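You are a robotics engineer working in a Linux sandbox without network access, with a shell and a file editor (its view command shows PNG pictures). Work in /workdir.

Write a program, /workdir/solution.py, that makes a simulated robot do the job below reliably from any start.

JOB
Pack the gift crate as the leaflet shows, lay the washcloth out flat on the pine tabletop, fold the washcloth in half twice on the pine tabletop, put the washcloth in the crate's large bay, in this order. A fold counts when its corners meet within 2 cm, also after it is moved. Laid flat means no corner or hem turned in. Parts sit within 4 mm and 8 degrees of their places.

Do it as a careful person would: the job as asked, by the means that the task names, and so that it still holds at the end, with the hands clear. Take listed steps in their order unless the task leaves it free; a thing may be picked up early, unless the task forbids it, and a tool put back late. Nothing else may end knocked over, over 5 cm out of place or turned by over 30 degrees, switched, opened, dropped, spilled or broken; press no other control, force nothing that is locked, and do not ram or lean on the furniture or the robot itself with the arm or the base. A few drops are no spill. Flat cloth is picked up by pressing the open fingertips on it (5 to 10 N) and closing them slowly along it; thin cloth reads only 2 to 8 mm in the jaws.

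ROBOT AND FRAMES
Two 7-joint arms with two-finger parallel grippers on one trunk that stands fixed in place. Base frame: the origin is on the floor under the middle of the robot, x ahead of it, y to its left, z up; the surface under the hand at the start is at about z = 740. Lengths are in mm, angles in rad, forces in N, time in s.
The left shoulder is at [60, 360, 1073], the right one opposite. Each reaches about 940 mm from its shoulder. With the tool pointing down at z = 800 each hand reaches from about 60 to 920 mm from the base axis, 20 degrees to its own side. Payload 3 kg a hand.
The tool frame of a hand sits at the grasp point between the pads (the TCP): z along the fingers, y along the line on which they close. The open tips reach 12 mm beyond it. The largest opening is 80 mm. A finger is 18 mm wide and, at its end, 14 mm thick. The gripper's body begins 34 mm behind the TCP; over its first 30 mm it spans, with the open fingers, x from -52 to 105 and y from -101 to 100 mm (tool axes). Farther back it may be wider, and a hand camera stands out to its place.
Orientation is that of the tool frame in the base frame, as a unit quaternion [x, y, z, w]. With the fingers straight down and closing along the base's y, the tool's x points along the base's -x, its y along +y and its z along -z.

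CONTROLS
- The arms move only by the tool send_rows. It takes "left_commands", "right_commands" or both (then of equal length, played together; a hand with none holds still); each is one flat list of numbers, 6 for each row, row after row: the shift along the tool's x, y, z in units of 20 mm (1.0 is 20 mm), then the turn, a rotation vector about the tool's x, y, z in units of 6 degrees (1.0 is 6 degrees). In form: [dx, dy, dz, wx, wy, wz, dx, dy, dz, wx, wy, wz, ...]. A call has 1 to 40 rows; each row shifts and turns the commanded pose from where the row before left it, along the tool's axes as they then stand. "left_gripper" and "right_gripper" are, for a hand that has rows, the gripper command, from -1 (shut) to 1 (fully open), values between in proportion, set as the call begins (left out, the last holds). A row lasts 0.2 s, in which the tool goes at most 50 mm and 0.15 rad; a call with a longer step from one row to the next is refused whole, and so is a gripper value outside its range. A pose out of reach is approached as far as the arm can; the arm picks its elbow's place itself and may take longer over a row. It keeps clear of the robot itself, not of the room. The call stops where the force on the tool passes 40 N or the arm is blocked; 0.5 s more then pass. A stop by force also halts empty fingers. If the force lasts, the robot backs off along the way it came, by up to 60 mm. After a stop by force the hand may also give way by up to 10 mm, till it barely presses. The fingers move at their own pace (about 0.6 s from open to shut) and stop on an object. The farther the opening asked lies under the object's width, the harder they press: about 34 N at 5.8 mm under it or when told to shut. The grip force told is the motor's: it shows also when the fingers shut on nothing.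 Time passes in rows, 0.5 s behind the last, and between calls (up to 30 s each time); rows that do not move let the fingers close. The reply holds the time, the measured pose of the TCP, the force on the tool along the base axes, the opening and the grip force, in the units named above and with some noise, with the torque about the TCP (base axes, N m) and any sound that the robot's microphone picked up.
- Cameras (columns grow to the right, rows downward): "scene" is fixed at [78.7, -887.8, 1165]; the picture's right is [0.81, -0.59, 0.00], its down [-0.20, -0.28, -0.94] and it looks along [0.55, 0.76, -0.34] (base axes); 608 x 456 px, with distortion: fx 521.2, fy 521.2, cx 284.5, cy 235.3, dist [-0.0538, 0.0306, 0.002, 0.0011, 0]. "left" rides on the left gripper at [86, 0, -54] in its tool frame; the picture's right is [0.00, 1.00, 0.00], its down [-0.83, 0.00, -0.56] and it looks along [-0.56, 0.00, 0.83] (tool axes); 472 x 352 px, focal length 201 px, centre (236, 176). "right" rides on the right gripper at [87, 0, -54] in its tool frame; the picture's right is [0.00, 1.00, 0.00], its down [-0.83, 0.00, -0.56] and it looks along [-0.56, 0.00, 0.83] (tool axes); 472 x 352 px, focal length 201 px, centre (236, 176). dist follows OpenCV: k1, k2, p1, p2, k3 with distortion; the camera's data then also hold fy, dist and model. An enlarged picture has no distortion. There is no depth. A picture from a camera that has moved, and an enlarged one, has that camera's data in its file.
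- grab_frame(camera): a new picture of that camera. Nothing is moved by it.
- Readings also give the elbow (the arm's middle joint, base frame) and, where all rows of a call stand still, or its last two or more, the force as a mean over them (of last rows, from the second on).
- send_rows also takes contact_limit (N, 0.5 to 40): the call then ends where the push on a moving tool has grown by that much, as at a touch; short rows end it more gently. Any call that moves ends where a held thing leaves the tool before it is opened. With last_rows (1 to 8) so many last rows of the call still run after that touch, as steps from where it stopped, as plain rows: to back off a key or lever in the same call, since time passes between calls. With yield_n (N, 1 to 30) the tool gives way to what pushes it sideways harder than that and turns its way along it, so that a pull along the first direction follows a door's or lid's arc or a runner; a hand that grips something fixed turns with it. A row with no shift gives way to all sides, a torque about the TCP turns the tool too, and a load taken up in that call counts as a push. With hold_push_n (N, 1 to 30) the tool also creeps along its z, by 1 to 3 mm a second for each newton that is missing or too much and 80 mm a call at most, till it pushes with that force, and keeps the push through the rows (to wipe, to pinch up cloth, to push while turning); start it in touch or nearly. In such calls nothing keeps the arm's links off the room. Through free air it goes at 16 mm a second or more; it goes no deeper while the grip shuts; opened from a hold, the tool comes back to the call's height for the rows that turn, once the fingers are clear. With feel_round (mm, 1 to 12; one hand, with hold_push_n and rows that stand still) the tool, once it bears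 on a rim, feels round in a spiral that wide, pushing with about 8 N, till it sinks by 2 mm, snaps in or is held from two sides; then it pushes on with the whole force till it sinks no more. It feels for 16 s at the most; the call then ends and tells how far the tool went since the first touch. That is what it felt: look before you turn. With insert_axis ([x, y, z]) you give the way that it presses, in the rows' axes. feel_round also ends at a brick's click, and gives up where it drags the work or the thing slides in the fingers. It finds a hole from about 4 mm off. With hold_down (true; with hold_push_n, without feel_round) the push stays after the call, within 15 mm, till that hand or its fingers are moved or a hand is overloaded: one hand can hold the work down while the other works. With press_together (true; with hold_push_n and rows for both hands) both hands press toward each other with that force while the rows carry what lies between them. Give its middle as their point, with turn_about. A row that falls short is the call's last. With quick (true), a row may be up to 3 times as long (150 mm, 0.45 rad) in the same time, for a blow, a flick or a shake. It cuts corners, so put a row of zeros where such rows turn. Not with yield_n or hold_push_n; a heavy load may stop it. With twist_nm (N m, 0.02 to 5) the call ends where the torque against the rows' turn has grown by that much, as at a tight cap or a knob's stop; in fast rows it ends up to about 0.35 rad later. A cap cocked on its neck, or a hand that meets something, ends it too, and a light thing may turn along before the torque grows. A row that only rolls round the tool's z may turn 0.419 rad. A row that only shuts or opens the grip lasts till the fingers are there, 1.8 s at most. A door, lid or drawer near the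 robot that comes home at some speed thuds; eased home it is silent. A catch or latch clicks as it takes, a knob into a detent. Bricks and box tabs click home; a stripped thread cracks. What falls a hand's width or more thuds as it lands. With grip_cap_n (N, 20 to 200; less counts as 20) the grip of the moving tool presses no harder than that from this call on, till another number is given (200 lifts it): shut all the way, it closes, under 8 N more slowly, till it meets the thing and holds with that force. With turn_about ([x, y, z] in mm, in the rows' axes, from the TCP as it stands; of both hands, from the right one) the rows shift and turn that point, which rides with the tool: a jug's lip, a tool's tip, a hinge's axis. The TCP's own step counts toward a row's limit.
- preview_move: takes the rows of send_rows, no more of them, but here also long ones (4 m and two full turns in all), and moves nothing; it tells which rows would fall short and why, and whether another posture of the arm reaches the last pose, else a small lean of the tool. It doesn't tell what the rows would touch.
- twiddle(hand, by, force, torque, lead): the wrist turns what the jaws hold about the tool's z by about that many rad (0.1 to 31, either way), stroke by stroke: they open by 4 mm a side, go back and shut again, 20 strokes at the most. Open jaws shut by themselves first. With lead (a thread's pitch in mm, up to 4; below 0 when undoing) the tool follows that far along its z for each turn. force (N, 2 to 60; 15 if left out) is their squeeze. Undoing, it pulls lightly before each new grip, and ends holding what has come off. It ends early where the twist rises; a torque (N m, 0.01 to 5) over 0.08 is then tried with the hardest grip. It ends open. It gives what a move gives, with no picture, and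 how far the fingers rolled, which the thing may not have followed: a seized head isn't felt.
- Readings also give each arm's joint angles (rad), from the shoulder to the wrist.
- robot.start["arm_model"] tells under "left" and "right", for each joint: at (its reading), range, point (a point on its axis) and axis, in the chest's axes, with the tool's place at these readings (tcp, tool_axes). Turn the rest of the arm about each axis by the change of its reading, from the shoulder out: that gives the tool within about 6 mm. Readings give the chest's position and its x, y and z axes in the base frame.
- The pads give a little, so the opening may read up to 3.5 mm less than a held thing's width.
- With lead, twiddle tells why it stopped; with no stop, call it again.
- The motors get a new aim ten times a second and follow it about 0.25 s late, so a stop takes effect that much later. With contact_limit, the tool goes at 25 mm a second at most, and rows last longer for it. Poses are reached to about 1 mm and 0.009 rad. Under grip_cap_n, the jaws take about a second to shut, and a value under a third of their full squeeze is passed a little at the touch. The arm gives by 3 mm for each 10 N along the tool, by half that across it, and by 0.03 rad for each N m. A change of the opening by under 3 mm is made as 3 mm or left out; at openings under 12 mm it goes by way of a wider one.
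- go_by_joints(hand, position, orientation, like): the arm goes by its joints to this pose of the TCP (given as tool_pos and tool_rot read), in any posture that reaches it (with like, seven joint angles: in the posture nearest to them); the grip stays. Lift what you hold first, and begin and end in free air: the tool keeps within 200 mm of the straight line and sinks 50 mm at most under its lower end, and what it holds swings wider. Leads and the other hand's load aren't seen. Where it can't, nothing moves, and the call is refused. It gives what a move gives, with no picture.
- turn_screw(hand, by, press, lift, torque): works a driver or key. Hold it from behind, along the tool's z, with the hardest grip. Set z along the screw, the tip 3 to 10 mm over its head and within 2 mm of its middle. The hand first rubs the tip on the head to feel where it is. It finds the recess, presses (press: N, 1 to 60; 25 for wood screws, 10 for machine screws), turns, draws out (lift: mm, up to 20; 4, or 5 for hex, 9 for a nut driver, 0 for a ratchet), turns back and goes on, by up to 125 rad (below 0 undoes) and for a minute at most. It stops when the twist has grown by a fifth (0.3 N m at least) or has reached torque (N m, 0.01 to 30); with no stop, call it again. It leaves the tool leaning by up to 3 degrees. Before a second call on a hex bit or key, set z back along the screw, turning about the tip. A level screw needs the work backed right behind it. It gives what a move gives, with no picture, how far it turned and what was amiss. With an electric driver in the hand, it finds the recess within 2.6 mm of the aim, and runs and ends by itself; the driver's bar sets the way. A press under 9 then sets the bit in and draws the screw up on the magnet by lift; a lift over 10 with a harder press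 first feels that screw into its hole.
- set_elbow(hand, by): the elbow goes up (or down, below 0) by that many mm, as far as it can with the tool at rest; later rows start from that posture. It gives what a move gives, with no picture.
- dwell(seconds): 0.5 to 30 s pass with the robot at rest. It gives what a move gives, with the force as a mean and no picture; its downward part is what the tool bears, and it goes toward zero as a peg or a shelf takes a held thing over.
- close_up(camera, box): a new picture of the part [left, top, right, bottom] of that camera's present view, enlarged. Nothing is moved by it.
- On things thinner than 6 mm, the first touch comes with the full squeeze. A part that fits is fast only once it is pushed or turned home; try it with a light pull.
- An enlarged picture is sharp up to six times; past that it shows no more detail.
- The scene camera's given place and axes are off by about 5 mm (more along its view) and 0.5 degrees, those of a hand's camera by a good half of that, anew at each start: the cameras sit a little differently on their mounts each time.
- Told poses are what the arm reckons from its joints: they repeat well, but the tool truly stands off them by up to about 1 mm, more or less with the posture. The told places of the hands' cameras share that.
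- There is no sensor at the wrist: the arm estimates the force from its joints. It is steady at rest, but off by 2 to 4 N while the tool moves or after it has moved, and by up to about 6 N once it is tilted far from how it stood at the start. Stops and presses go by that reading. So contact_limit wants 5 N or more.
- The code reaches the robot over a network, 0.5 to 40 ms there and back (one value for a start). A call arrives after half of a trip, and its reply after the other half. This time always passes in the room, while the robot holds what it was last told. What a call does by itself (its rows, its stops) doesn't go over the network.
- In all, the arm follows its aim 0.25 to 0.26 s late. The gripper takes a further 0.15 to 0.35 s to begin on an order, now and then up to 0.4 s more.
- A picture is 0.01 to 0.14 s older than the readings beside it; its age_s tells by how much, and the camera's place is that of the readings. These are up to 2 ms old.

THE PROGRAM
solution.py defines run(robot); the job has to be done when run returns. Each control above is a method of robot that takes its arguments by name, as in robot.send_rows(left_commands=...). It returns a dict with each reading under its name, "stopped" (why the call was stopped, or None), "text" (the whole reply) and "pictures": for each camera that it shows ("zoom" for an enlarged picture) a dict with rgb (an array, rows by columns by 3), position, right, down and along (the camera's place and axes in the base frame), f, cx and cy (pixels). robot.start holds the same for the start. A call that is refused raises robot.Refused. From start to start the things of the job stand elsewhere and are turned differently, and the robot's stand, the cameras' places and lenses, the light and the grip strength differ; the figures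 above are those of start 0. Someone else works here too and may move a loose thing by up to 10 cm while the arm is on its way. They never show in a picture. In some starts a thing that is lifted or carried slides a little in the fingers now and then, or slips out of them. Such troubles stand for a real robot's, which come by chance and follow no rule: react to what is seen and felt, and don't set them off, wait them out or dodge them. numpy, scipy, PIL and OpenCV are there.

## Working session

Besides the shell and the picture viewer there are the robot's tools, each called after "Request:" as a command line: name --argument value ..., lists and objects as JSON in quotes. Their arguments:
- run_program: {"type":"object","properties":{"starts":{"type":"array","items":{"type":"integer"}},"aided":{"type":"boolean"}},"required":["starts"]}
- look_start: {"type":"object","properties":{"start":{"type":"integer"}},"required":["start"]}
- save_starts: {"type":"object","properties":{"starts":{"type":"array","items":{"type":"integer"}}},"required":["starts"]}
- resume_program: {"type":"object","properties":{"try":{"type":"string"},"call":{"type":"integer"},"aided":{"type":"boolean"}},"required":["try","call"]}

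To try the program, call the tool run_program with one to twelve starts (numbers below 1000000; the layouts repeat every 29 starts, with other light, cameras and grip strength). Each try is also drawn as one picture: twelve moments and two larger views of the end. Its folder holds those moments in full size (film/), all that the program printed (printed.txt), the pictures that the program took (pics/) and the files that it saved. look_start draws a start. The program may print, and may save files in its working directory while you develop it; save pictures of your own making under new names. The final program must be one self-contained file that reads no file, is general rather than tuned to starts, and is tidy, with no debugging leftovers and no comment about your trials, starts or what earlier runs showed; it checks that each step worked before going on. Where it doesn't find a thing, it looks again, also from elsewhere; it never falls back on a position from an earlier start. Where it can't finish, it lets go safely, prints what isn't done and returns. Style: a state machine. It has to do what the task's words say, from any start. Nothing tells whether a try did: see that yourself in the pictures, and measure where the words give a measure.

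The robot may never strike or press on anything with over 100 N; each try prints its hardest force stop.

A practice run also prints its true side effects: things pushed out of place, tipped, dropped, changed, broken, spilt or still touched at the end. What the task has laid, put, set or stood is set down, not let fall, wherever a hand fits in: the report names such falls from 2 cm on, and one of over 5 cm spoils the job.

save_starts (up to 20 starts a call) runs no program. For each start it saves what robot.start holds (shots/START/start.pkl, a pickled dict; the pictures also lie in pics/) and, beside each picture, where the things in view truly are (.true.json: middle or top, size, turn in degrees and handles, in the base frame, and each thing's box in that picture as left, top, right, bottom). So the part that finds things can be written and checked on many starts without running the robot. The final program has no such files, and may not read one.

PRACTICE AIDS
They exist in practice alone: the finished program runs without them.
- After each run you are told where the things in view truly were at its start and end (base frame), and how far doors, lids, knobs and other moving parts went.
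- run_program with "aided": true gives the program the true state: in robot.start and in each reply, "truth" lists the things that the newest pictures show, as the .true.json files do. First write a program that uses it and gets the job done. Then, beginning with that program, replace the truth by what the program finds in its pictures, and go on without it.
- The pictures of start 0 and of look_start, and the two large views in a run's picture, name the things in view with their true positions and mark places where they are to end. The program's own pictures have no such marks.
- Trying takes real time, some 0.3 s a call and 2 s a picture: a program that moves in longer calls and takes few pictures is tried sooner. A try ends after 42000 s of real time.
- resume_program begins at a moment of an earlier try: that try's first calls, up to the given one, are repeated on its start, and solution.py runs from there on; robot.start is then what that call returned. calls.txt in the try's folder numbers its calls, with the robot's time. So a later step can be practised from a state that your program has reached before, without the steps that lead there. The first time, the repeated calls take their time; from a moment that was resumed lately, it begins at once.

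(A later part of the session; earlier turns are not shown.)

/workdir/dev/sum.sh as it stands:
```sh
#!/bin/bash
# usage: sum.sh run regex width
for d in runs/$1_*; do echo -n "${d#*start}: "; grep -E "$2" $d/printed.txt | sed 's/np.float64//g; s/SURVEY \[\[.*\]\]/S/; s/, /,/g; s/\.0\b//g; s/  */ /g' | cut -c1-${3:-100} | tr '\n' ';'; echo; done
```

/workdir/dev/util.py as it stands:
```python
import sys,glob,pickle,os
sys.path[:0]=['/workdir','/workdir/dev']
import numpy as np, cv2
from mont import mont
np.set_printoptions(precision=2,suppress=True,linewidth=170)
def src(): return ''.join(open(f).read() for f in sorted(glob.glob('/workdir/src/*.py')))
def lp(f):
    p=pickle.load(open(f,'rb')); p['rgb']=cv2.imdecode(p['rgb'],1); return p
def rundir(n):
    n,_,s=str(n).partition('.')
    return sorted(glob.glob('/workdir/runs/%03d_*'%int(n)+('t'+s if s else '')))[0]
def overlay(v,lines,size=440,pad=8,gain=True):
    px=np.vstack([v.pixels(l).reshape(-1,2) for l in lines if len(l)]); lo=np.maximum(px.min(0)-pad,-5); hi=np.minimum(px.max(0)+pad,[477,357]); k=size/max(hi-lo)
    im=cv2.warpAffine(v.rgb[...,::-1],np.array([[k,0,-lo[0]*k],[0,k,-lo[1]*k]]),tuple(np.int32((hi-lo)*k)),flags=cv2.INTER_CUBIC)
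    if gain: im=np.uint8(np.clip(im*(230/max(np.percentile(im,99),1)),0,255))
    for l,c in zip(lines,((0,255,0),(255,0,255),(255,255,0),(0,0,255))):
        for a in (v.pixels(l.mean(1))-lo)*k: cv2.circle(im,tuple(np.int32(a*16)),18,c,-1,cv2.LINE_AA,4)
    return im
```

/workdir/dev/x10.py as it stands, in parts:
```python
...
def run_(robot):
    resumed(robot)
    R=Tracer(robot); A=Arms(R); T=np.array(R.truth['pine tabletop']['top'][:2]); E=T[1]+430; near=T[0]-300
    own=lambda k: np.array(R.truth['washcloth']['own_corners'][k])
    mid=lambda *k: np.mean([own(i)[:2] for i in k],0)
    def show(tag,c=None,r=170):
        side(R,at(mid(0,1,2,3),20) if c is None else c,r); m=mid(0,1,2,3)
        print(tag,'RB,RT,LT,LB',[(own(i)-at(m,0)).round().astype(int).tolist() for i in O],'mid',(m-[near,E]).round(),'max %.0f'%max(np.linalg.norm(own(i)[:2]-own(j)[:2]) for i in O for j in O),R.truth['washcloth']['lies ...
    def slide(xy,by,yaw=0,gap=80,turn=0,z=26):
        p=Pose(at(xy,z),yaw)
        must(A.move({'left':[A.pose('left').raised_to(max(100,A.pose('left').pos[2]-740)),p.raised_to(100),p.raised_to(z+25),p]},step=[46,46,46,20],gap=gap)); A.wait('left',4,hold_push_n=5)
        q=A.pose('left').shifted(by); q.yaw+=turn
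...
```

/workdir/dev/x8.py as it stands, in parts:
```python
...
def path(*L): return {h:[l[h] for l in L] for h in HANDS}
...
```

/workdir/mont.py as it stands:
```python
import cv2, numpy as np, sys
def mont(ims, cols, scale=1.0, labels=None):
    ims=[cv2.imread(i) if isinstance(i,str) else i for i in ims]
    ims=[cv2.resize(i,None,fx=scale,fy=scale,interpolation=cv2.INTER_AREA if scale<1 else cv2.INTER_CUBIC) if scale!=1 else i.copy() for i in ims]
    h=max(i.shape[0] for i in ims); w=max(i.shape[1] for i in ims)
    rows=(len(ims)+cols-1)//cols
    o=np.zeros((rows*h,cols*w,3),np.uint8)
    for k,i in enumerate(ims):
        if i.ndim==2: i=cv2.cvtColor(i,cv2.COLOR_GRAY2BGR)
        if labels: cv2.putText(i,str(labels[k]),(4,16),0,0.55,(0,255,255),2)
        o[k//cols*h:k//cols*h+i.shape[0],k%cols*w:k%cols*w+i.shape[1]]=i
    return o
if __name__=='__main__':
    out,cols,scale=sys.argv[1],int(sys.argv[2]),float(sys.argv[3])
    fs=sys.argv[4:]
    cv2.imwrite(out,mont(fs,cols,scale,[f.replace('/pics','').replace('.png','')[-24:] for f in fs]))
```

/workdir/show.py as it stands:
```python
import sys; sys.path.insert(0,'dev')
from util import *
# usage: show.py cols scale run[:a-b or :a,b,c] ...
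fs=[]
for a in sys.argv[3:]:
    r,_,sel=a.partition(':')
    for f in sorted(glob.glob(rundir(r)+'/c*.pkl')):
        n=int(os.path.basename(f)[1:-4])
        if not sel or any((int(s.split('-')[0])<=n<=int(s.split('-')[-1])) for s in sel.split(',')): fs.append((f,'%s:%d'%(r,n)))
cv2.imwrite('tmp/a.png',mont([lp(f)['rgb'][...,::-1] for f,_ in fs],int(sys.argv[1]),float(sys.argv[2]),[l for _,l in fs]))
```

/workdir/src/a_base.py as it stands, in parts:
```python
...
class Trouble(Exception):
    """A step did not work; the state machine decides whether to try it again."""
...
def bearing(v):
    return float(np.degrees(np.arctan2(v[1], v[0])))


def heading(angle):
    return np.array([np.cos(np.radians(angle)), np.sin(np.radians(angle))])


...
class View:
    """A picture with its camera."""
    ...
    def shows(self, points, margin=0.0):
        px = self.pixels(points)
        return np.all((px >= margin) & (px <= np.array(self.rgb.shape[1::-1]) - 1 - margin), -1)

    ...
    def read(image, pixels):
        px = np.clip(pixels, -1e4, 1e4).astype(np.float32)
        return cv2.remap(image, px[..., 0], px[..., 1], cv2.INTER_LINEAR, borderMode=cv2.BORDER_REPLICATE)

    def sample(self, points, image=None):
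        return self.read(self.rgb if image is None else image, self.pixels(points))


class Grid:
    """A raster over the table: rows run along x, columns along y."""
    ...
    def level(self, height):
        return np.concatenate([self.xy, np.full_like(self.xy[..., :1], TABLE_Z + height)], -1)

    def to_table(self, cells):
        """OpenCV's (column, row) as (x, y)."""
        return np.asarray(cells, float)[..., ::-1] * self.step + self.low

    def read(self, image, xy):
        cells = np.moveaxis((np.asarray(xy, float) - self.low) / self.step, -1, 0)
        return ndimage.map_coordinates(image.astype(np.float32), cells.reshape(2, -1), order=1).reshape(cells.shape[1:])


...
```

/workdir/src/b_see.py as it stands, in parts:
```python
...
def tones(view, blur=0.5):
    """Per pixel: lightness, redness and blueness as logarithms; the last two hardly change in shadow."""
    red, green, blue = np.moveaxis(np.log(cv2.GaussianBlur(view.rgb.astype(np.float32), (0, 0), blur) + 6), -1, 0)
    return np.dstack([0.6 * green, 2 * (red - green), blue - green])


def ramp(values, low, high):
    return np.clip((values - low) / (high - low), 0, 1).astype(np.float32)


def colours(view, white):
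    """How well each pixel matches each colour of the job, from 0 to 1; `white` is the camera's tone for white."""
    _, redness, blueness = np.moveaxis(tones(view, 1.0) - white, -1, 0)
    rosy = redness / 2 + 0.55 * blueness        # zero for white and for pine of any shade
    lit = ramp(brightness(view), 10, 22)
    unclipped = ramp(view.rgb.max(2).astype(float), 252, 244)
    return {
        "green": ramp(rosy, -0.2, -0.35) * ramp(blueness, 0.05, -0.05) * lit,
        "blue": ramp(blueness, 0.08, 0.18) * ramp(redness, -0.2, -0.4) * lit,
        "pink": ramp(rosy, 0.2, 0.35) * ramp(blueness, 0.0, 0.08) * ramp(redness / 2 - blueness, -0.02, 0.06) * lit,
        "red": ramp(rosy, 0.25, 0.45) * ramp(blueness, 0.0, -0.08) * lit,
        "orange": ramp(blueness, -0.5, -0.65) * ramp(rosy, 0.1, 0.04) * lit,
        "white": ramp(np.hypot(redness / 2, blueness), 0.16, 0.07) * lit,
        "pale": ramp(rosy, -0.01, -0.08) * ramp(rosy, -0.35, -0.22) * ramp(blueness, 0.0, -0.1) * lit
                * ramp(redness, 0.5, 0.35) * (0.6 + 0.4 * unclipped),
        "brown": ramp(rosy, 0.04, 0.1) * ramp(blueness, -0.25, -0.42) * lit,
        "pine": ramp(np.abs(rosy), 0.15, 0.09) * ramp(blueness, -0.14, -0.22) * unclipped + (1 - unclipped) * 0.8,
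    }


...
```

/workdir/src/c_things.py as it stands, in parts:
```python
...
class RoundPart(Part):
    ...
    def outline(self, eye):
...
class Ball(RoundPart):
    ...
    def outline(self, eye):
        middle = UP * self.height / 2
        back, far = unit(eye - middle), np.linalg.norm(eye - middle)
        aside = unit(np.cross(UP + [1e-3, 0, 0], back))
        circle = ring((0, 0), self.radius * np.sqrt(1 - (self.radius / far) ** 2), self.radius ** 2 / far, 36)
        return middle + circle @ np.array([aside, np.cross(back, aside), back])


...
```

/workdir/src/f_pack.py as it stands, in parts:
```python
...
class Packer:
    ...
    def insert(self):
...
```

View /workdir/tmp/a.png

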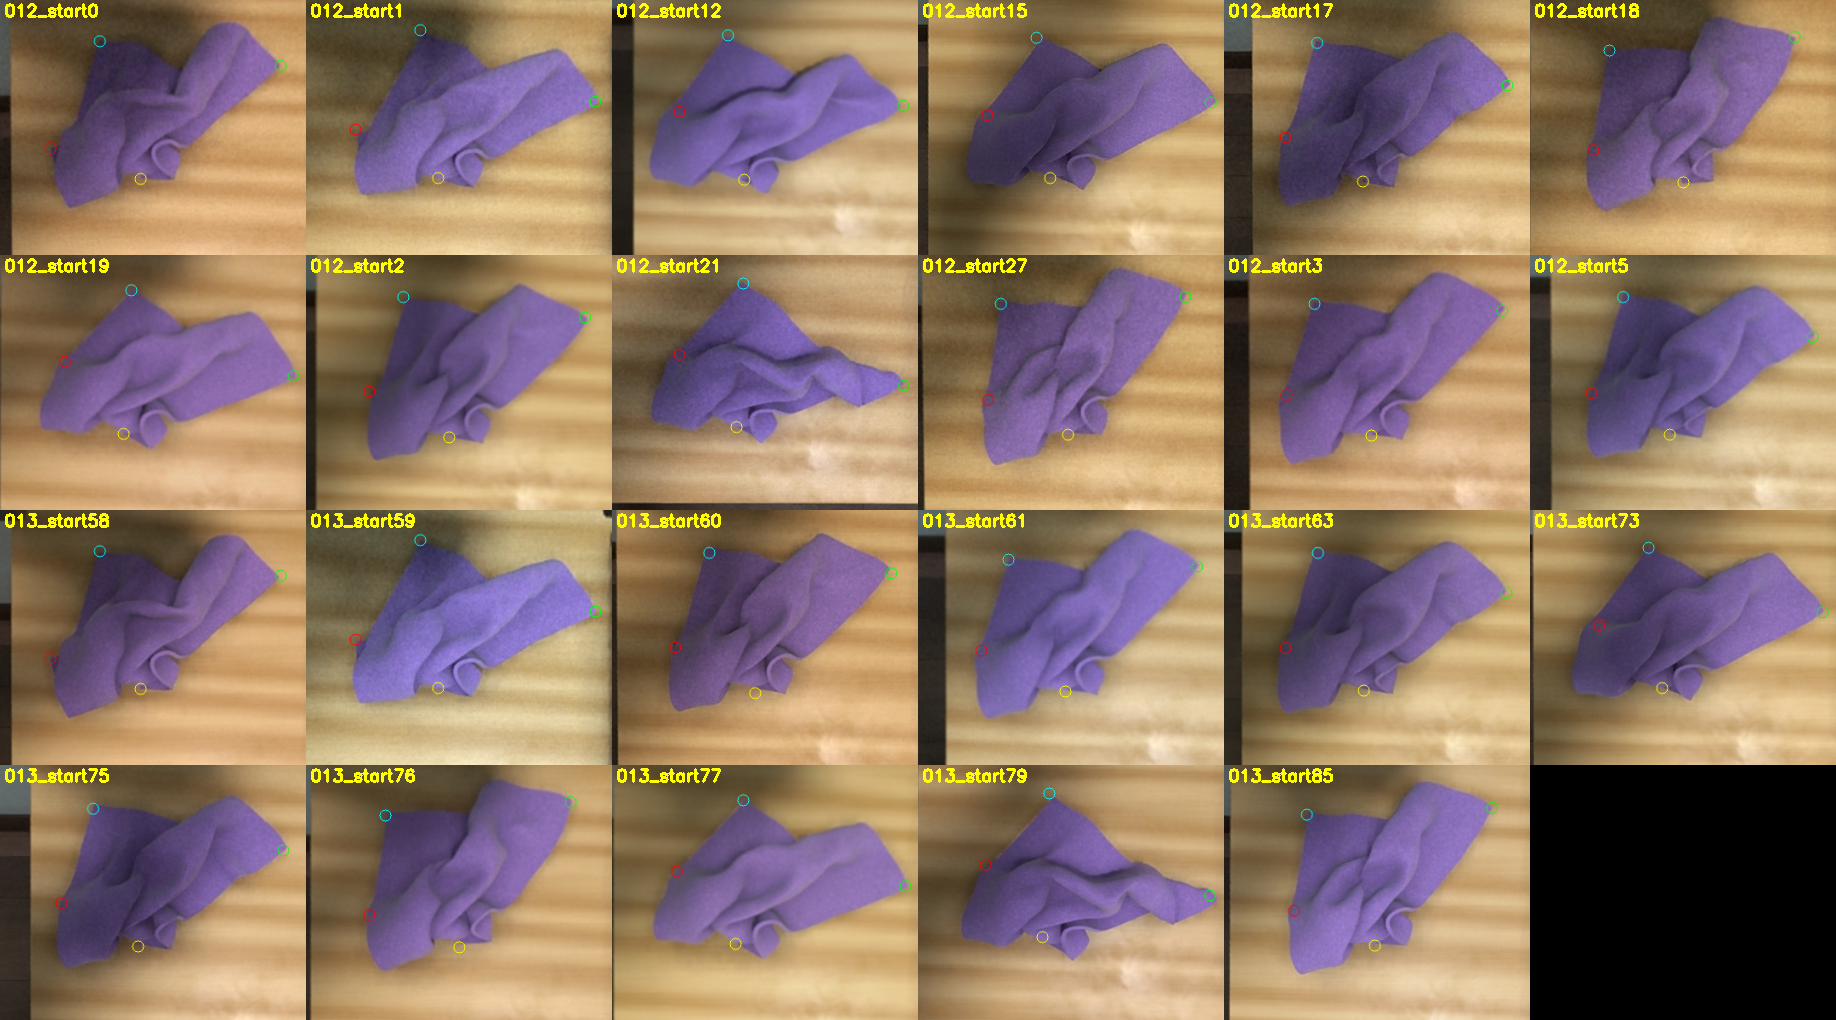

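```bash
cd /workdir; python3 - <<'E'
s=open('src/b_see.py').read()
if '"purple"' not in s:
    s=s.replace('''        "red": ramp(rosy''','''        "purple": ramp(blueness, 0.1, 0.3) * ramp(redness, -0.25, -0.05) * ramp(blueness - redness / 2, -0.25, -0.1) * lit,
        "red": ramp(rosy''')
    open('src/b_see.py','w').write(s)
E
cat > src/g_shape.py <<'E'


# ---------------------------------------------------------------- seeing the washcloth

SIDE = 297.0        # of the washcloth


def fit_line(points):
    """A point on the line through the points, its direction from the first to the last, and their scatter."""
    middle = points.mean(0)
    _, spread, axes = np.linalg.svd(points - middle, full_matrices=False)
    return middle, axes[0] * np.sign(axes[0] @ (points[-1] - points[0]) or 1.0), spread[1] / np.sqrt(len(points))


def crossing(a, b):
    return a[0] + a[1] * np.linalg.lstsq(np.column_stack([a[1], -b[1]]), b[0] - a[0], rcond=None)[0][0]


class Corner:
    """A tip of the outline. `flaw` is small for a corner of the cloth that lies free, large for the end of a crease."""

    def __init__(self, shape, index, arm=34):
        before, after = (fit_line(shape.line.take(index + side * np.arange(5, arm), 0, mode="wrap")) for side in (-1, 1))
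        self.angle = (bearing(before[1]) - bearing(after[1])) % 360
        self.inward = bearing(after[1]) + self.angle / 2
        blunt = np.linalg.norm(shape.line - crossing(before, after), axis=1).min()
        self.tip = crossing(before, after) if blunt < 5 else shape.line[index]
        fan = self.tip + np.arange(14, 40, 2.0)[:, None, None] * heading(self.inward + np.linspace(-25, 25, 9)).T
        uneven = shape.grid.read(shape.shade, fan).std()
        self.flaw = abs(self.angle - 90) / 15 + (before[2] + after[2]) / 0.8 + blunt / 2 + uneven / 0.03


class Shape:
    """The washcloth's outline on the table, counter-clockwise in steps of a millimetre."""

    def __init__(self, view, white, grid, height=3.0):
        points = grid.level(height)
        purple = view.sample(points, colours(view, white)["purple"]) * view.shows(points)
        labels, count = ndimage.label(ndimage.gaussian_filter(purple, 1.0) > 0.5)
        sizes = np.bincount(labels.ravel())[1:] * grid.step ** 2
        if not count or sizes.max() < 0.05 * SIDE ** 2:
            raise Trouble("the washcloth is not to be seen")
        mask = ndimage.binary_fill_holes(labels == 1 + np.argmax(sizes))
        self.grid, self.shade = grid, view.sample(points, tones(view, 1.5)[..., 0])
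        self.area, self.middle = mask.sum() * grid.step ** 2, grid.xy[mask].mean(0)
        line = grid.to_table(cv2.findContours(np.uint8(mask), cv2.RETR_EXTERNAL, cv2.CHAIN_APPROX_NONE)[0][0][:, 0])
        line = ndimage.gaussian_filter1d(line, 1.5, axis=0, mode="wrap")
        run = np.r_[0.0, np.cumsum(np.linalg.norm(np.diff(line, axis=0), axis=1))]
        self.line = np.column_stack([np.interp(np.arange(run[-1]), run, column) for column in line.T])

    def corners(self):
        """The tips of the outline, in its order."""
        bulge = np.roll(self.line, -14, 0) - self.line, np.roll(self.line, 14, 0) - self.line
        angle = np.degrees(np.arctan2(bulge[1][:, 1], bulge[1][:, 0]) - np.arctan2(bulge[0][:, 1], bulge[0][:, 0])) % 360
        tips = (angle < 140) & (angle == ndimage.minimum_filter1d(angle, 51, mode="wrap"))
        return [Corner(self, index) for index in np.flatnonzero(tips)]

    def quad(self):
        """The four corners of straight sides laid along the outline: near right, far right, far left, near left."""
        box = cv2.boxPoints(cv2.minAreaRect(np.float32(self.line))).astype(float)
        box = box[np.argsort([bearing(corner - box.mean(0)) for corner in box])]
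        sides = []
        for a, b in zip(box, np.roll(box, -1, 0)):
            marks = np.linspace(a, b, 50)[6:-6]
            sides.append(fit_line(self.line[np.linalg.norm(self.line - marks[:, None], axis=2).argmin(1)]))
        return np.array([crossing(sides[k - 1], sides[k]) for k in range(4)])

    def misses(self, points):
        """How far the points lie from the outline."""
        return np.linalg.norm(self.line - np.asarray(points)[:, None], axis=2).min(1)
E
cat > dev/h1.py <<'E'
import sys; sys.path.insert(0,'dev')
from util import *
exec(src())
S=pickle.load(open('tmp/surveys.pkl','rb'))
ims=[];lab=[]
for d,o in S.items():
  for n in map(int,sys.argv[1].split(',')):
    if len(o)<=n: continue
    p=lp(o[n]); v=View(p); t=[t for t in p['truth'] if t['name']=='washcloth'][0]; c=np.array(t['centre'][:2]); own=np.array(t['own_corners'])[:,:2]
    G=Grid(c-[200,210],c+[200,190],1.0); im=v.sample(G.level(3))[...,::-1].copy()
    im=np.uint8(np.clip(im*(230/np.percentile(im,99)),0,255))[::-1,::-1].copy()
    px=lambda q: tuple(np.int32(399-(np.array(q[:2])-G.low)[::-1]).tolist())
    sh=Shape(v,np.zeros(3),G); s=''
    for k,q in enumerate(own): cv2.circle(im,px(q),9,[(0,0,255),(0,255,255),(0,255,0),(255,255,0)][k],2)
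    for C in sh.corners():
        e=np.linalg.norm(own-C.tip,axis=1); k=e.argmin()
        cv2.line(im,px(C.tip),px(C.tip+30*heading(C.inward)),(255,255,255),2)
        s+=' %s%.1f'%('[%d e%.0f]'%(k,e[k]) if e[k]<12 else '',C.flaw)
    print(d[5:].replace('_start','.'),n,s)
    ims.append(im); lab.append(d[5:])
cv2.imwrite('tmp/a.png',mont(ims,7,0.6,lab))
E
python3 dev/h1.py 0; python3 dev/h1.py 1
```

```text
012.0 0  6.1 [2 e2]1.8 [3 e2]3.1 [0 e7]7.3 3.0
012.1 0  6.3 [2 e5]4.1 4.7 [3 e6]3.2 8.3 3.5
012.12 0  [2 e6]7.1 4.0 [3 e4]2.6 4.8 6.4
012.15 0  6.7 [2 e8]3.8 3.7 [3 e7]2.0 3.8
012.17 0  5.8 [2 e5]3.1 4.7 [3 e0]2.5 4.5
012.18 0  5.0 [2 e1]3.0 5.8 [3 e2]2.7 3.8
012.19 0  [2 e4]3.2 4.4 [3 e1]2.4 4.3 6.2
012.2 0  6.0 6.5 [2 e4]4.0 3.5 [3 e5]2.1 4.3
012.21 0  [2 e4]11.6 [3 e3]2.3 4.2 5.3
012.27 0  6.1 [2 e6]3.3 4.9 [3 e1]2.6 3.8
012.3 0  5.3 [2 e6]3.7 [3 e1]2.6 3.8
012.5 0  4.3 [2 e4]3.4 [3 e3]2.5 4.3
013.58 0  6.6 [2 e4]2.0 [3 e3]2.6 [0 e7]7.0 3.0
013.59 0  5.5 [2 e3]3.8 4.8 [3 e3]3.0 8.0 3.5
013.60 0  6.5 [2 e7]3.9 3.2 [3 e5]2.2 4.0
013.61 0  5.5 [2 e4]3.6 4.5 [3 e2]2.5 3.7
013.63 0  4.6 [2 e3]3.4 [3 e3]2.6 4.6
013.73 0  6.2 [2 e3]4.0 3.6 [3 e1]2.4 4.6
013.75 0  5.9 [2 e7]3.4 4.4 [3 e4]2.9 4.1
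013.76 0  4.9 [2 e3]2.8 5.9 [3 e4]2.6 4.0
013.77 0  6.8 [2 e3]3.2 4.2 [3 e3]2.4 4.7
013.79 0  [2 e8]11.4 [3 e7]2.4 4.5 5.7
013.85 0  6.2 [2 e3]3.2 5.0 [3 e2]2.5 3.5
012.0 1  [2 e6]9.4 [3 e2]2.4 2.9 10.8 8.1
012.15 1  [2 e6]7.5 [3 e6]2.3 3.5 6.7
012.17 1  [2 e7]4.6 [3 e1]2.5 3.4 5.1 8.6
012.18 1  [2 e3]156.8 [3 e2]2.5 3.9 6.4
012.2 1  [2 e7]137.9 [3 e4]2.5 4.1 5.6 5.5
012.21 1  12.1 [3 e3]2.2 3.8 5.6
012.5 1  [2 e3]2.8 4.5 [3 e2]2.4 4.0 5.1 6.3
013.58 1  [2 e4]2.8 [3 e3]2.0 [0 e3]4.6 2.7 8.6
013.59 1  [2 e1]3.4 [3 e2]2.7 7.1 2.5 4.3
013.60 1  [2 e6]3.2 [3 e5]2.3 3.7 5.4 10.6
013.61 1  [2 e3]3.2 [3 e2]2.2 3.7 4.5 11.2
013.63 1  [2 e2]3.1 [3 e3]2.3 3.5 5.6 8.7
013.73 1  [2 e7]27.3 [3 e1]2.1 3.1 12.6
013.75 1  [2 e4]3.2 [3 e3]2.4 3.7 5.4 12.5
013.76 1  [2 e3]2.7 [3 e3]2.3 3.7 9.6
013.77 1  [2 e1]3.4 [3 e2]1.9 2.8 10.7
013.79 1  [2 e11]11.5 [3 e7]2.1 4.3 6.0 5.5
013.85 1  [2 e6]27.6 [3 e1]1.6 3.2 9.1
```

View /workdir/tmp/a.png

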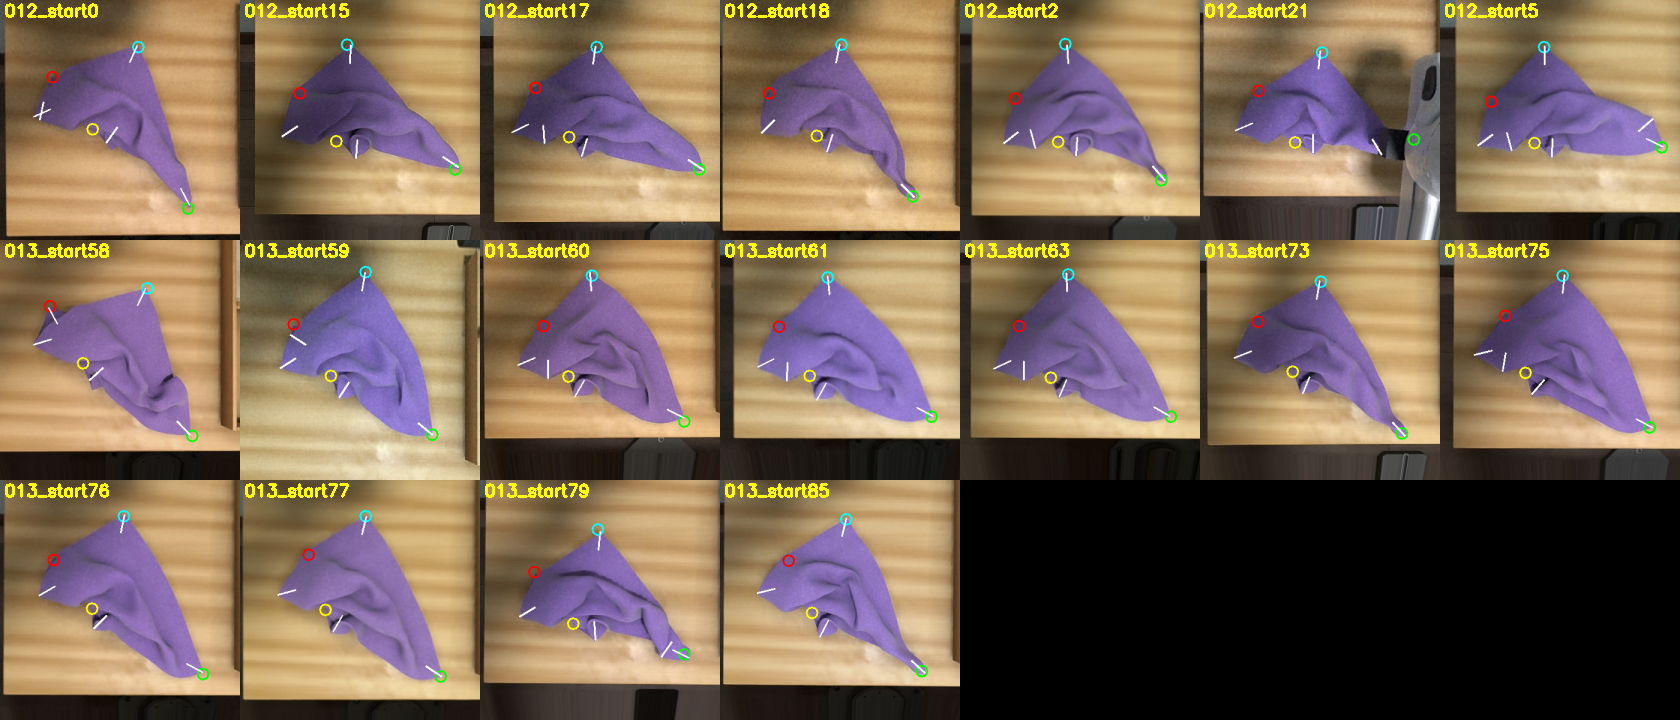

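```bash
cd /workdir; cat > dev/h2.py <<'E'
import sys; sys.path.insert(0,'dev')
from util import *
exec(src())
S=pickle.load(open('tmp/surveys.pkl','rb'))
ims=[];lab=[]
for d,o in S.items():
  for n in range(2,len(o)):
    p=lp(o[n]); v=View(p); t=[t for t in p['truth'] if t['name']=='washcloth'][0]; c=np.array(t['centre'][:2]); own=np.array(t['own_corners'])[:,:2]
    if t['lies_open']<0.4 or ('012' in d and t['lies_open']<0.7): continue
    G=Grid(c-[200,200],c+[200,200],1.0); im=v.sample(G.level(3))[...,::-1].copy()
    im=np.uint8(np.clip(im*(230/np.percentile(im,99)),0,255))[::-1,::-1].copy()
    px=lambda q: tuple(np.int32(399-(np.array(q[:2])-G.low)[::-1]).tolist())
    sh=Shape(v,np.zeros(3),G); Q=sh.quad()
    for k,q in enumerate(own): cv2.circle(im,px(q),9,(0,255,0),2)
    cv2.polylines(im,[np.array([px(q) for q in Q])],True,(255,255,255),1)
    L=np.linalg.norm(np.roll(Q,-1,0)-Q,axis=1); dev=max(sh.misses(np.linspace(a,b,40)[3:-3]).max() for a,b in zip(Q,np.roll(Q,-1,0)))
    print(d[6:].replace('_start','.'),n,t['lies_open'],int(t['top_z']-740),'A%.3f'%(sh.area/SIDE**2),L.round().astype(int),'tip',sh.misses(Q).round().astype(int),'dev%.0f'%dev)
    ims.append(im); lab.append(d[6:].replace('_start','.')+':%d'%n)
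cv2.imwrite('tmp/a.png',mont(ims,10,0.47,lab))
E
python3 dev/h2.py
```

```text
12.0 2 0.95 10 A0.934 [289 275 285 296] tip [10  1  7  7] dev7
12.17 3 0.9 35 A0.905 [276 256 302 297] tip [11  6  2  7] dev10
12.17 4 1.0 11 A1.013 [299 298 301 295] tip [6 1 0 5] dev3
12.18 2 0.9 36 A0.885 [279 255 290 300] tip [24  7  4 10] dev14
12.18 3 0.86 38 A0.866 [255 292 260 295] tip [2 3 1 3] dev7
12.18 4 0.89 10 A0.880 [258 292 263 299] tip [3 1 0 3] dev3
12.2 2 0.9 35 A0.859 [262 255 294 293] tip [10  3  1  9] dev10
12.2 3 1.0 11 A0.951 [290 286 294 286] tip [6 1 0 6] dev4
12.21 2 0.86 38 A0.850 [262 247 291 300] tip [13  1  5 15] dev17
12.21 3 0.95 24 A0.948 [289 269 304 294] tip [ 8  3  3 11] dev10
12.5 3 0.92 29 A0.896 [271 266 286 295] tip [3 6 4 5] dev3
12.5 4 0.98 28 A0.948 [285 275 301 295] tip [10  7  1  7] dev5
12.5 5 0.9 18 A0.881 [259 294 261 297] tip [3 3 2 2] dev4
12.5 6 0.89 18 A0.869 [256 297 258 293] tip [1 2 1 2] dev4
12.5 7 0.98 12 A0.971 [296 286 294 293] tip [8 2 1 4] dev5
13.58 2 0.95 24 A0.907 [268 272 301 289] tip [10  0  0  8] dev10
13.58 3 1.0 9 A0.963 [291 289 295 288] tip [7 2 1 4] dev4
13.58 4 0.5 46 A0.495 [147 295 150 294] tip [8 5 9 5] dev5
13.58 5 0.48 50 A0.479 [145 286 149 292] tip [ 7  5 15  4] dev8
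13.59 2 0.95 7 A0.940 [290 280 285 293] tip [10  2  5  6] dev6
13.59 3 1.0 7 A0.974 [297 288 294 291] tip [7 3 4 5] dev4
13.59 4 0.48 42 A0.504 [153 299 145 297] tip [ 7 11  5  5] dev8
13.60 2 0.99 15 A0.950 [279 290 297 289] tip [7 4 1 6] dev4
13.60 3 0.99 11 A0.973 [293 292 295 289] tip [6 4 1 3] dev2
13.60 4 1.0 11 A0.972 [293 286 297 292] tip [7 3 2 6] dev4
13.60 5 0.49 45 A0.488 [137 302 155 292] tip [ 4 14  3  5] dev9
13.61 2 0.98 7 A0.979 [295 287 293 295] tip [7 1 3 4] dev4
13.61 3 1.0 7 A0.998 [301 293 297 293] tip [6 2 1 4] dev3
13.61 4 0.5 36 A0.515 [157 301 142 300] tip [7 1 4 4] dev6
13.63 2 1.0 11 A0.982 [289 289 302 294] tip [6 2 0 7] dev5
13.63 3 1.0 10 A1.002 [297 297 301 292] tip [6 1 2 4] dev2
13.63 4 0.48 54 A0.485 [153 304 136 296] tip [ 4 15 10  4] dev11
13.73 2 0.85 9 A0.806 [252 281 243 285] tip [2 1 4 1] dev4
13.73 3 1.0 11 A0.987 [297 288 299 293] tip [5 2 1 3] dev3
13.73 4 0.78 7 A0.749 [224 290 223 296] tip [2 1 1 2] dev2
13.73 5 0.5 32 A0.505 [145 303 153 294] tip [3 5 4 1] dev7
13.75 2 0.97 8 A0.960 [290 282 297 293] tip [ 9  1  5 11] dev8
13.75 3 1.0 11 A0.982 [295 291 297 290] tip [5 3 1 5] dev3
13.75 4 1.0 9 A0.984 [295 291 298 292] tip [7 3 1 5] dev4
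13.75 5 0.46 38 A0.482 [143 305 139 297] tip [4 6 2 5] dev7
13.76 2 0.97 11 A0.936 [287 277 288 295] tip [8 4 1 8] dev6
13.76 3 1.0 9 A0.959 [291 286 294 291] tip [7 5 1 6] dev3
13.76 4 0.51 33 A0.504 [152 295 146 295] tip [6 2 3 6] dev4
13.77 2 0.95 11 A0.917 [284 275 283 292] tip [12  1  4  7] dev8
13.77 3 0.97 6 A0.966 [295 287 294 288] tip [8 2 0 4] dev5
13.77 4 0.49 36 A0.503 [155 300 140 296] tip [8 1 5 4] dev6
13.85 2 0.97 8 A0.929 [292 272 284 294] tip [9 3 5 8] dev6
13.85 3 0.99 8 A0.949 [292 282 291 290] tip [6 3 2 6] dev4
13.85 4 0.48 43 A0.482 [144 293 145 294] tip [ 8 12  5  6] dev6
```

View /workdir/tmp/a.png

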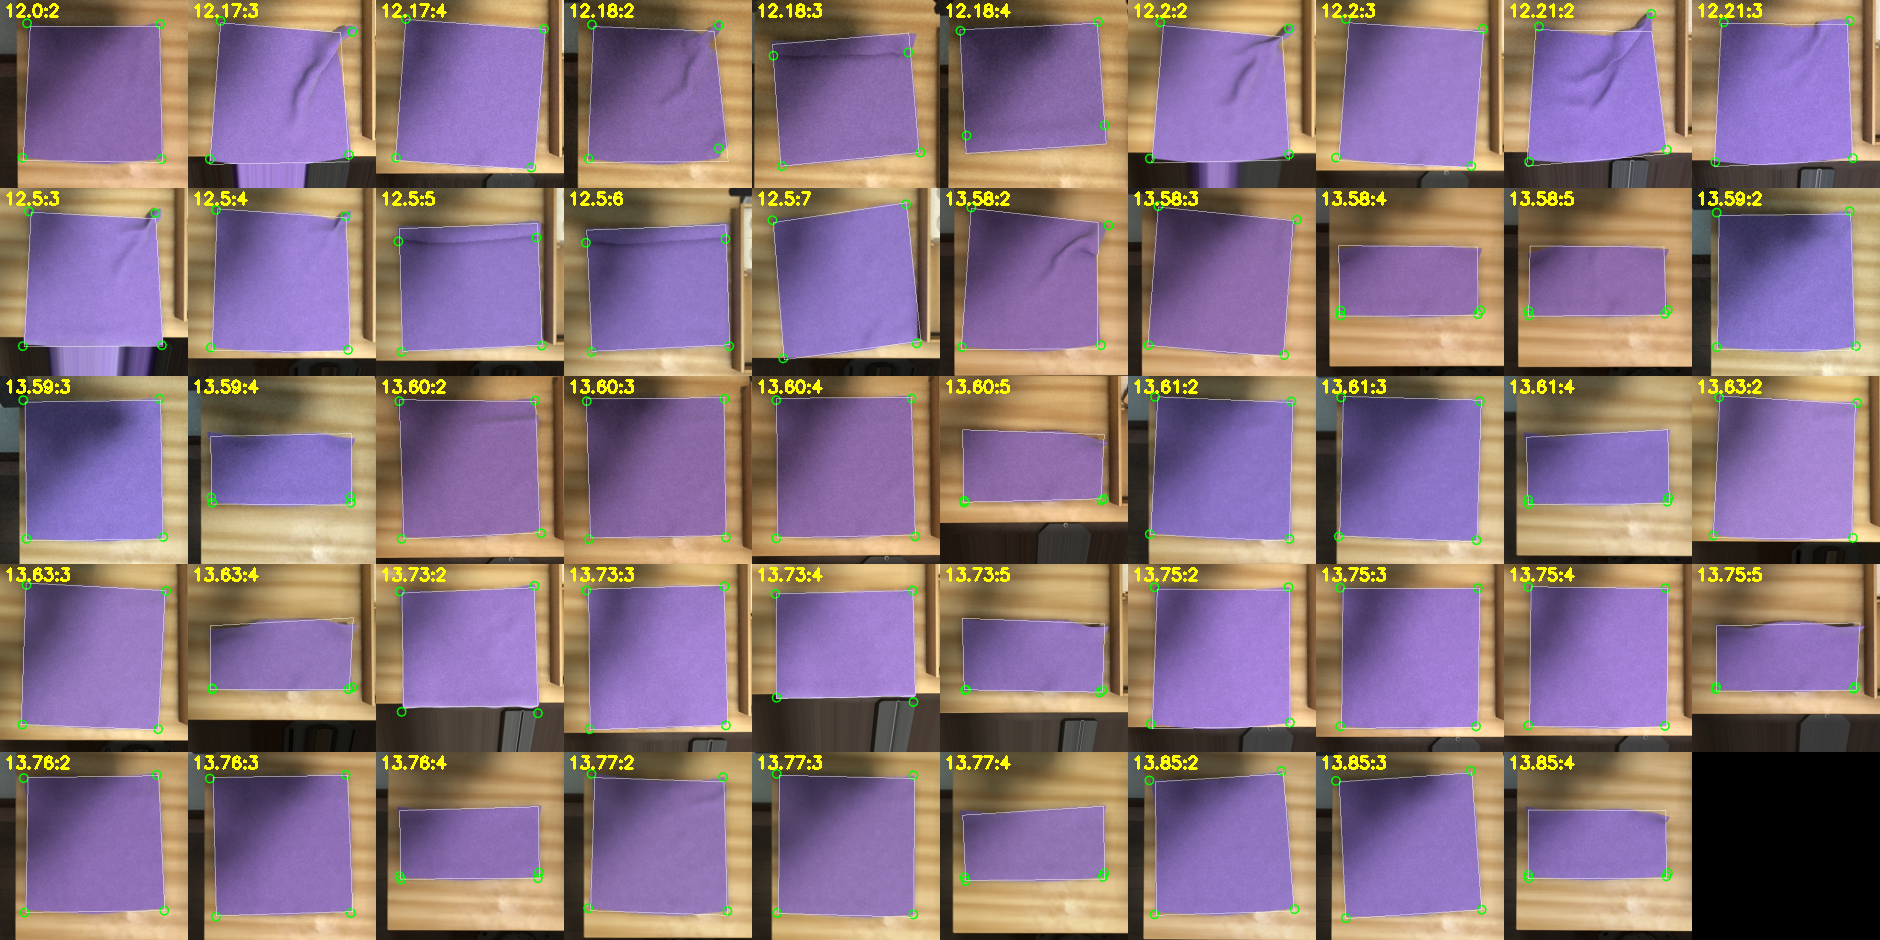

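```bash
cd /workdir; grep -B1 -A1 -E "STOP" runs/00[5-9]_*/printed.txt runs/01[0-3]_*/printed.txt | grep -E "STOP" | grep -v contact_limit | sed 's/runs.//; s/.printed.txt//' | cut -c1-230 | head -14; dev/sum.sh 013 BOUNDS 150 | sed "s/'//g"; python3 show.py 6 0.62 $(for s in 63 73 76 77 79 85; do n=$(grep -B3 -m1 -E "TROUBLE the soap" runs/013_start$s/printed.txt | grep close_up | tail -1 | sed 's/ *#\([0-9]*\).*/\1/'); echo 13.$s:$n; done)
```

```text
005_start0:  #19 t42.1 L[14] [639.7,194.1,821.5] y-23.4 l[-0.0,-0.2] F[-1.7,-0.5,-2.2] g0.0 R[14] [409.5,112.3,822.4] y31.2 l[-0.2,-0.1] F[-0.5,1.8,-0.8] g4.2  STOP stopped in row 3 (left hand): the held thing left the tool; the c
006_start0:  #19 t43.1 L[17] [640.6,206.5,829.7] y-14.9 l[-0.3,0.0] F[-1.5,-1.0,-1.3] g0.0 R[17] [436.2,111.6,831.3] y34.2 l[-0.2,-0.1] F[-0.1,1.1,-1.8] g6.0  STOP stopped in row 3 (left hand): the held thing left the tool; the co
006_start1:  #37 t72.8 L[1] [489.0,7.3,784.3] y-54.7 l[21.9,14.7] F[1.6,-4.7,26.9] g35.4  STOP stopped in row 1 (left hand): the force on the tool passed its limit at 58 N (the readings are from after the stop); the commanded pose
006_start1:  #47 t86.8 L[5] [559.3,23.9,785.2] y-68.4 l[25.5,9.7] F[-1.1,0.7,-0.9] g0.0  STOP stopped in row 5 (left hand): the force on the tool passed its limit at 48 N (the readings are from after the stop); the commanded pose 
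006_start2:  #19 t38.8 L[14] [669.9,322.5,925.4] y36.0 l[-0.1,-0.1] F[0.8,0.2,-0.1] g0.0 R[14] [564.1,146.2,924.1] y36.6 l[-0.3,-0.1] F[-1.4,1.0,-1.3] g3.5  STOP stopped in row 7 (left hand): the held thing left the tool; the comm
006_start3:  #19 t39.3 L[14] [589.5,276.0,832.3] y2.5 l[-0.0,0.1] F[0.9,0.1,-0.7] g0.0 R[14] [434.6,110.9,833.0] y44.5 l[-0.2,-0.3] F[-0.8,-0.5,0.3] g5.0  STOP stopped in row 3 (left hand): the held thing left the tool; the comman
006_start6:  #19 t34.0 L[14] [649.5,250.7,831.8] y8.7 l[-0.1,-0.1] F[0.1,0.8,-0.2] g0.0 R[14] [501.2,89.0,831.6] y12.5 l[-0.1,-0.2] F[-4.5,-0.9,-0.2] g3.2  STOP stopped in row 3 (left hand): the held thing left the tool; the comma
006_start6:  #34 t69.0 L[8] [594.5,49.1,789.5] y-51.3 l[33.6,25.6] F[-4.4,2.0,5.5] g12.2  STOP stopped in row 8 (left hand): the force on the tool passed its limit at 48 N (the readings are from after the stop); the commanded pose
006_start6:  #47 t82.6 L[7] [665.7,40.2,790.5] y-65.7 l[24.7,9.8] F[-2.4,0.2,0.7] g13.3  STOP stopped in row 6 (left hand): the force on the tool passed its limit at 71 N (the readings are from after the stop); the commanded pose 
007_start0:  #7 t12.3 L[7] [688.3,293.6,812.8] y-145.4 l[0.1,0.1] F[-0.7,-2.1,-1.0] g0.0  STOP stopped in row 3 (left hand): the held thing left the tool; the commanded pose is now the measured one TXT stopped in row 3 (left hand)
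007_start0:  #27 t49.0 L[7] [715.7,263.1,810.0] y-154.3 l[-0.1,-0.1] F[-2.4,-0.3,-2.3] g0.0  STOP stopped in row 3 (left hand): the held thing left the tool; the commanded pose is now the measured one TXT stopped in row 3 (left ha
007_start12:  #7 t14.9 L[7] [578.4,302.1,805.8] y-169.4 l[-0.2,-0.0] F[-1.0,-0.9,0.6] g0.0  STOP stopped in row 3 (left hand): the held thing left the tool; the commanded pose is now the measured one TXT stopped in row 3 (left han
007_start18:  #7 t14.1 L[7] [646.3,299.2,812.1] y-139.1 l[-0.3,0.0] F[2.1,0.5,1.3] g0.0  STOP stopped in row 3 (left hand): the held thing left the tool; the commanded pose is now the measured one TXT stopped in row 3 (left hand):
007_start32:  #17 t30.0 L[7] [643.8,177.7,812.9] y17.6 l[0.0,-0.2] F[0.4,0.3,0.0] g0.0  STOP stopped in row 3 (left hand): the held thing left the tool; the commanded pose is now the measured one TXT stopped in row 3 (left hand): 
58: BOUNDS {near: 345.7899995328751,right: -440.6499652039852,left: 425.35003479601477} {foot: 735.7899995328751,left_end: 9.350034796014825} [6;
59: BOUNDS {near: 294.1192928764926,right: -490.30535439596326,left: 373.6946456040367} {foot: 686.1192928764926,left_end: -42.30535439596326} [;
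60: BOUNDS {near: 445.3172059480944,right: -390.071647427323,left: 475.92835257267706} {foot: 835.3172059480944,left_end: 59.928352572677} [748,;
61: BOUNDS {near: 343.76599233450895,right: -443.6897699633821,left: 422.31023003661795} {foot: 735.765992334509,left_end: 6.310230036617895} [6;
63: BOUNDS {near: 396.2168405997006,right: -339.8447005352854,left: 526.1552994647145} {foot: 788.2168405997006,left_end: 110.15529946471457} [6;
70: BOUNDS {near: 344.46915134786434,right: -440.0214536754122,left: 425.97854632458785} {foot: 738.4691513478643,left_end: 9.978546324587796} [;
73: BOUNDS {near: 494.53149560973486,right: -290.17368662826135,left: 573.8263133717387} {foot: 886.5314956097349,left_end: 159.82631337173865} ;
75: BOUNDS {near: 445.4695193055171,right: -341.0142343432047,left: 518.9857656567954} {foot: 835.4695193055171,left_end: 106.98576565679531} [7;
76: BOUNDS {near: 345.7138892295387,right: -440.23910388925253,left: 421.76089611074747} {foot: 735.7138892295387,left_end: 7.760896110747467} [;
77: BOUNDS {near: 344.67507877884395,right: -492.85285457083955,left: 375.1471454291604} {foot: 738.675078778844,left_end: -42.852854570839554} ;
79: BOUNDS {near: 494.48949624064653,right: -390.2073966014751,left: 467.7926033985248} {foot: 886.4894962406465,left_end: 57.792603398524875} [;
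85: BOUNDS {near: 344.9088115100951,right: -493.33034903554926,left: 374.66965096445074} {foot: 736.9088115100951,left_end: -43.33034903554926} ;
```

View /workdir/tmp/a.png

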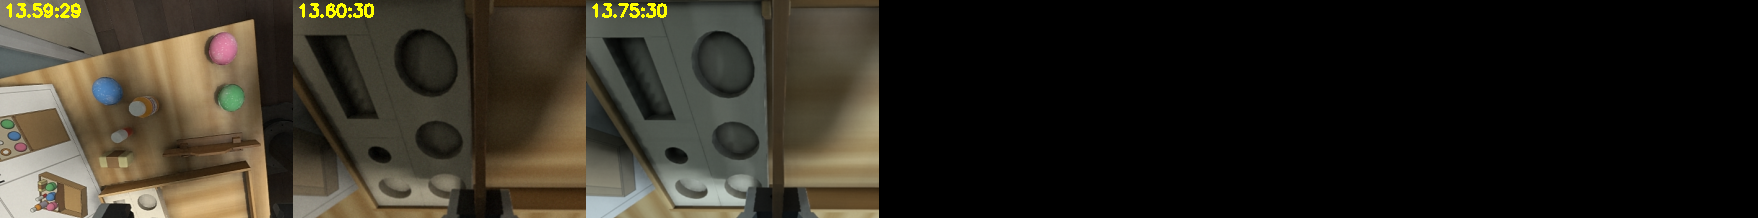

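```bash
cd /workdir; grep -n -E "guest soap|TROUBLE|PLAN soap" runs/013_start85/printed.txt | head -6 | cut -c1-120; grep -h -B2 "passed its limit" runs/013_*/printed.txt runs/008_*/printed.txt| grep "#" | cut -c1-190; sed -n '/PLAN divider/,/PLAN soap/p' runs/013_start61/printed.txt | grep "#" | cut -c1-110; python3 show.py 6 0.62 13.59:15,21,23,26,30 13.59:29 13.60:15,21,23,26,30 13.60:29 13.75:15,21,23,26,30 13.75:29
```

```text
49:PLAN soap right -20.0 56.0 106.82438714909931 180.0782964779621 [128. -52.  90.  24.]
51:        ~ guest soap [687, -369, 760] y16 t0
53:TROUBLE the soap is no longer where it was
59:PLAN soap right 0.0 24.0 16.505324532119786 0.0782964779621409 [-64.5   0.    0.    5. ]
64:        ~ guest soap [687, -370, 760] y15 t0
67:        ~ guest soap [687, -369, 782] y15 t0
  #128 t237.5 L[4] [482.9,421.3,756.0] y-43.9 l[0.0,0.0] F[-0.5,1.4,1.3] g79.6 hold_push_n=6
  #129 t239.5 L[1] [482.9,421.1,752.2] y-43.9 l[0.0,0.0] F[-1.0,1.2,1.0] g28.8 hold_push_n=6 STOP stopped in row 1 (left hand): the force on the tool passed its limit at 89 N (the readings a
  #126 t220.9 L[4] [493.8,282.7,754.7] y-53.1 l[-0.1,-0.1] F[-0.1,-0.2,2.1] g79.9 hold_push_n=6
  #127 t223.0 L[1] [493.6,284.3,752.3] y-53.1 l[-0.1,0.1] F[0.6,1.4,0.3] g9.7 hold_push_n=6 STOP stopped in row 1 (left hand): the force on the tool passed its limit at 40 N (the readings ar
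  #11 t26.9 R[15] [431.9,69.4,758.9] y26.8 l[0.0,0.0] F[0.0,1.1,0.9] g59.9 
  #12 t28.2 R[4] [432.2,68.8,752.6] y26.7 l[0.0,0.0] F[-0.3,0.8,1.2] g59.9 hold_push_n=5
  #13 t29.4 R[1] [433.4,67.8,752.7] y26.7 l[-0.1,-0.0] F[-0.9,1.4,-1.3] g23.5 hold_push_n=5 STOP stopped in row 1 (right hand): the force on the tool passed its limit at 40 N (the readings a
  #21 t33.2 R[16] [565.1,-310.3,927.2] y-6.6 l[-11.9,1.4] F[-1.2,0.6,-1.6] g79.9 
  #22 close_up {'camera': 'right', 'box': [262, 0, 378, 233]}
  #23 t36.2 R[4] [535.2,-232.8,829.4] y-2.6 l[-0.1,0.2] F[1.4,0.8,0.1] g21.1 
  #24 close_up {'camera': 'right', 'box': [185, 0, 280, 305]}
  #25 t37.2 R[2] [535.2,-232.7,890.0] y-2.6 l[-0.2,0.3] F[-1.5,0.9,-2.1] g21.1 
  #26 t40.7 R[14] [600.5,-276.0,1030.2] y84.4 l[-1.5,-15.0] F[-0.6,0.1,0.6] g79.9 
  #27 close_up {'camera': 'right', 'box': [104, 0, 449, 215]}
  #28 t42.1 R[4] [469.5,-276.0,1029.8] y85.2 l[-1.0,-15.0] F[2.1,-0.6,-0.9] g79.9 
  #29 close_up {'camera': 'right', 'box': [11, 0, 347, 219]}
  #30 t48.8 R[15] [565.4,-309.5,928.1] y-6.5 l[-12.1,1.6] F[-1.2,0.6,-3.1] g79.9 
  #31 close_up {'camera': 'right', 'box': [261, 0, 375, 234]}
  #32 t51.5 R[4] [528.3,-229.2,829.3] y-6.7 l[0.0,0.2] F[1.5,0.8,-1.5] g20.7 
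  #33 close_up {'camera': 'right', 'box': [187, 0, 282, 305]}
  #34 t53.9 R[9] [528.8,-229.4,791.7] y-6.8 l[-0.1,-0.2] F[0.6,-1.0,0.4] g20.7 contact_limit=7
  #35 t55.4 R[1] [528.7,-229.3,791.3] y-6.8 l[-0.1,-0.2] F[0.8,-1.5,0.6] g4.8 grip_cap_n=30
  #36 close_up {'camera': 'right', 'box': [172, 0, 295, 352]}
  #37 t56.6 R[3] [528.8,-229.6,813.1] y-6.8 l[-0.1,-0.2] F[0.6,1.3,-2.9] g5.2 
  #38 t60.3 R[15] [587.0,-74.7,842.6] y90.1 l[0.0,-0.2] F[2.4,0.4,-1.7] g5.2 
  #39 close_up {'camera': 'right', 'box': [0, 0, 279, 273]}
  #40 close_up {'camera': 'right', 'box': [175, 0, 298, 352]}
  #41 t61.1 R[1] [586.9,-74.9,838.4] y90.5 l[0.0,-0.2] F[1.4,-0.7,-0.8] g5.2 
  #42 t65.2 R[18] [587.9,-74.8,792.1] y90.5 l[0.0,-0.2] F[2.9,0.7,1.1] g5.2 contact_limit=7 STOP stopped in ro
  #43 t66.3 R[1] [587.9,-74.8,792.1] y90.5 l[0.0,-0.2] F[3.2,0.6,1.2] g12.9 
  #44 t67.4 R[3] [587.2,-75.3,829.6] y90.4 l[0.0,-0.2] F[-0.5,-1.0,-3.4] g12.9 
  #45 close_up {'camera': 'right', 'box': [138, 0, 335, 312]}
```

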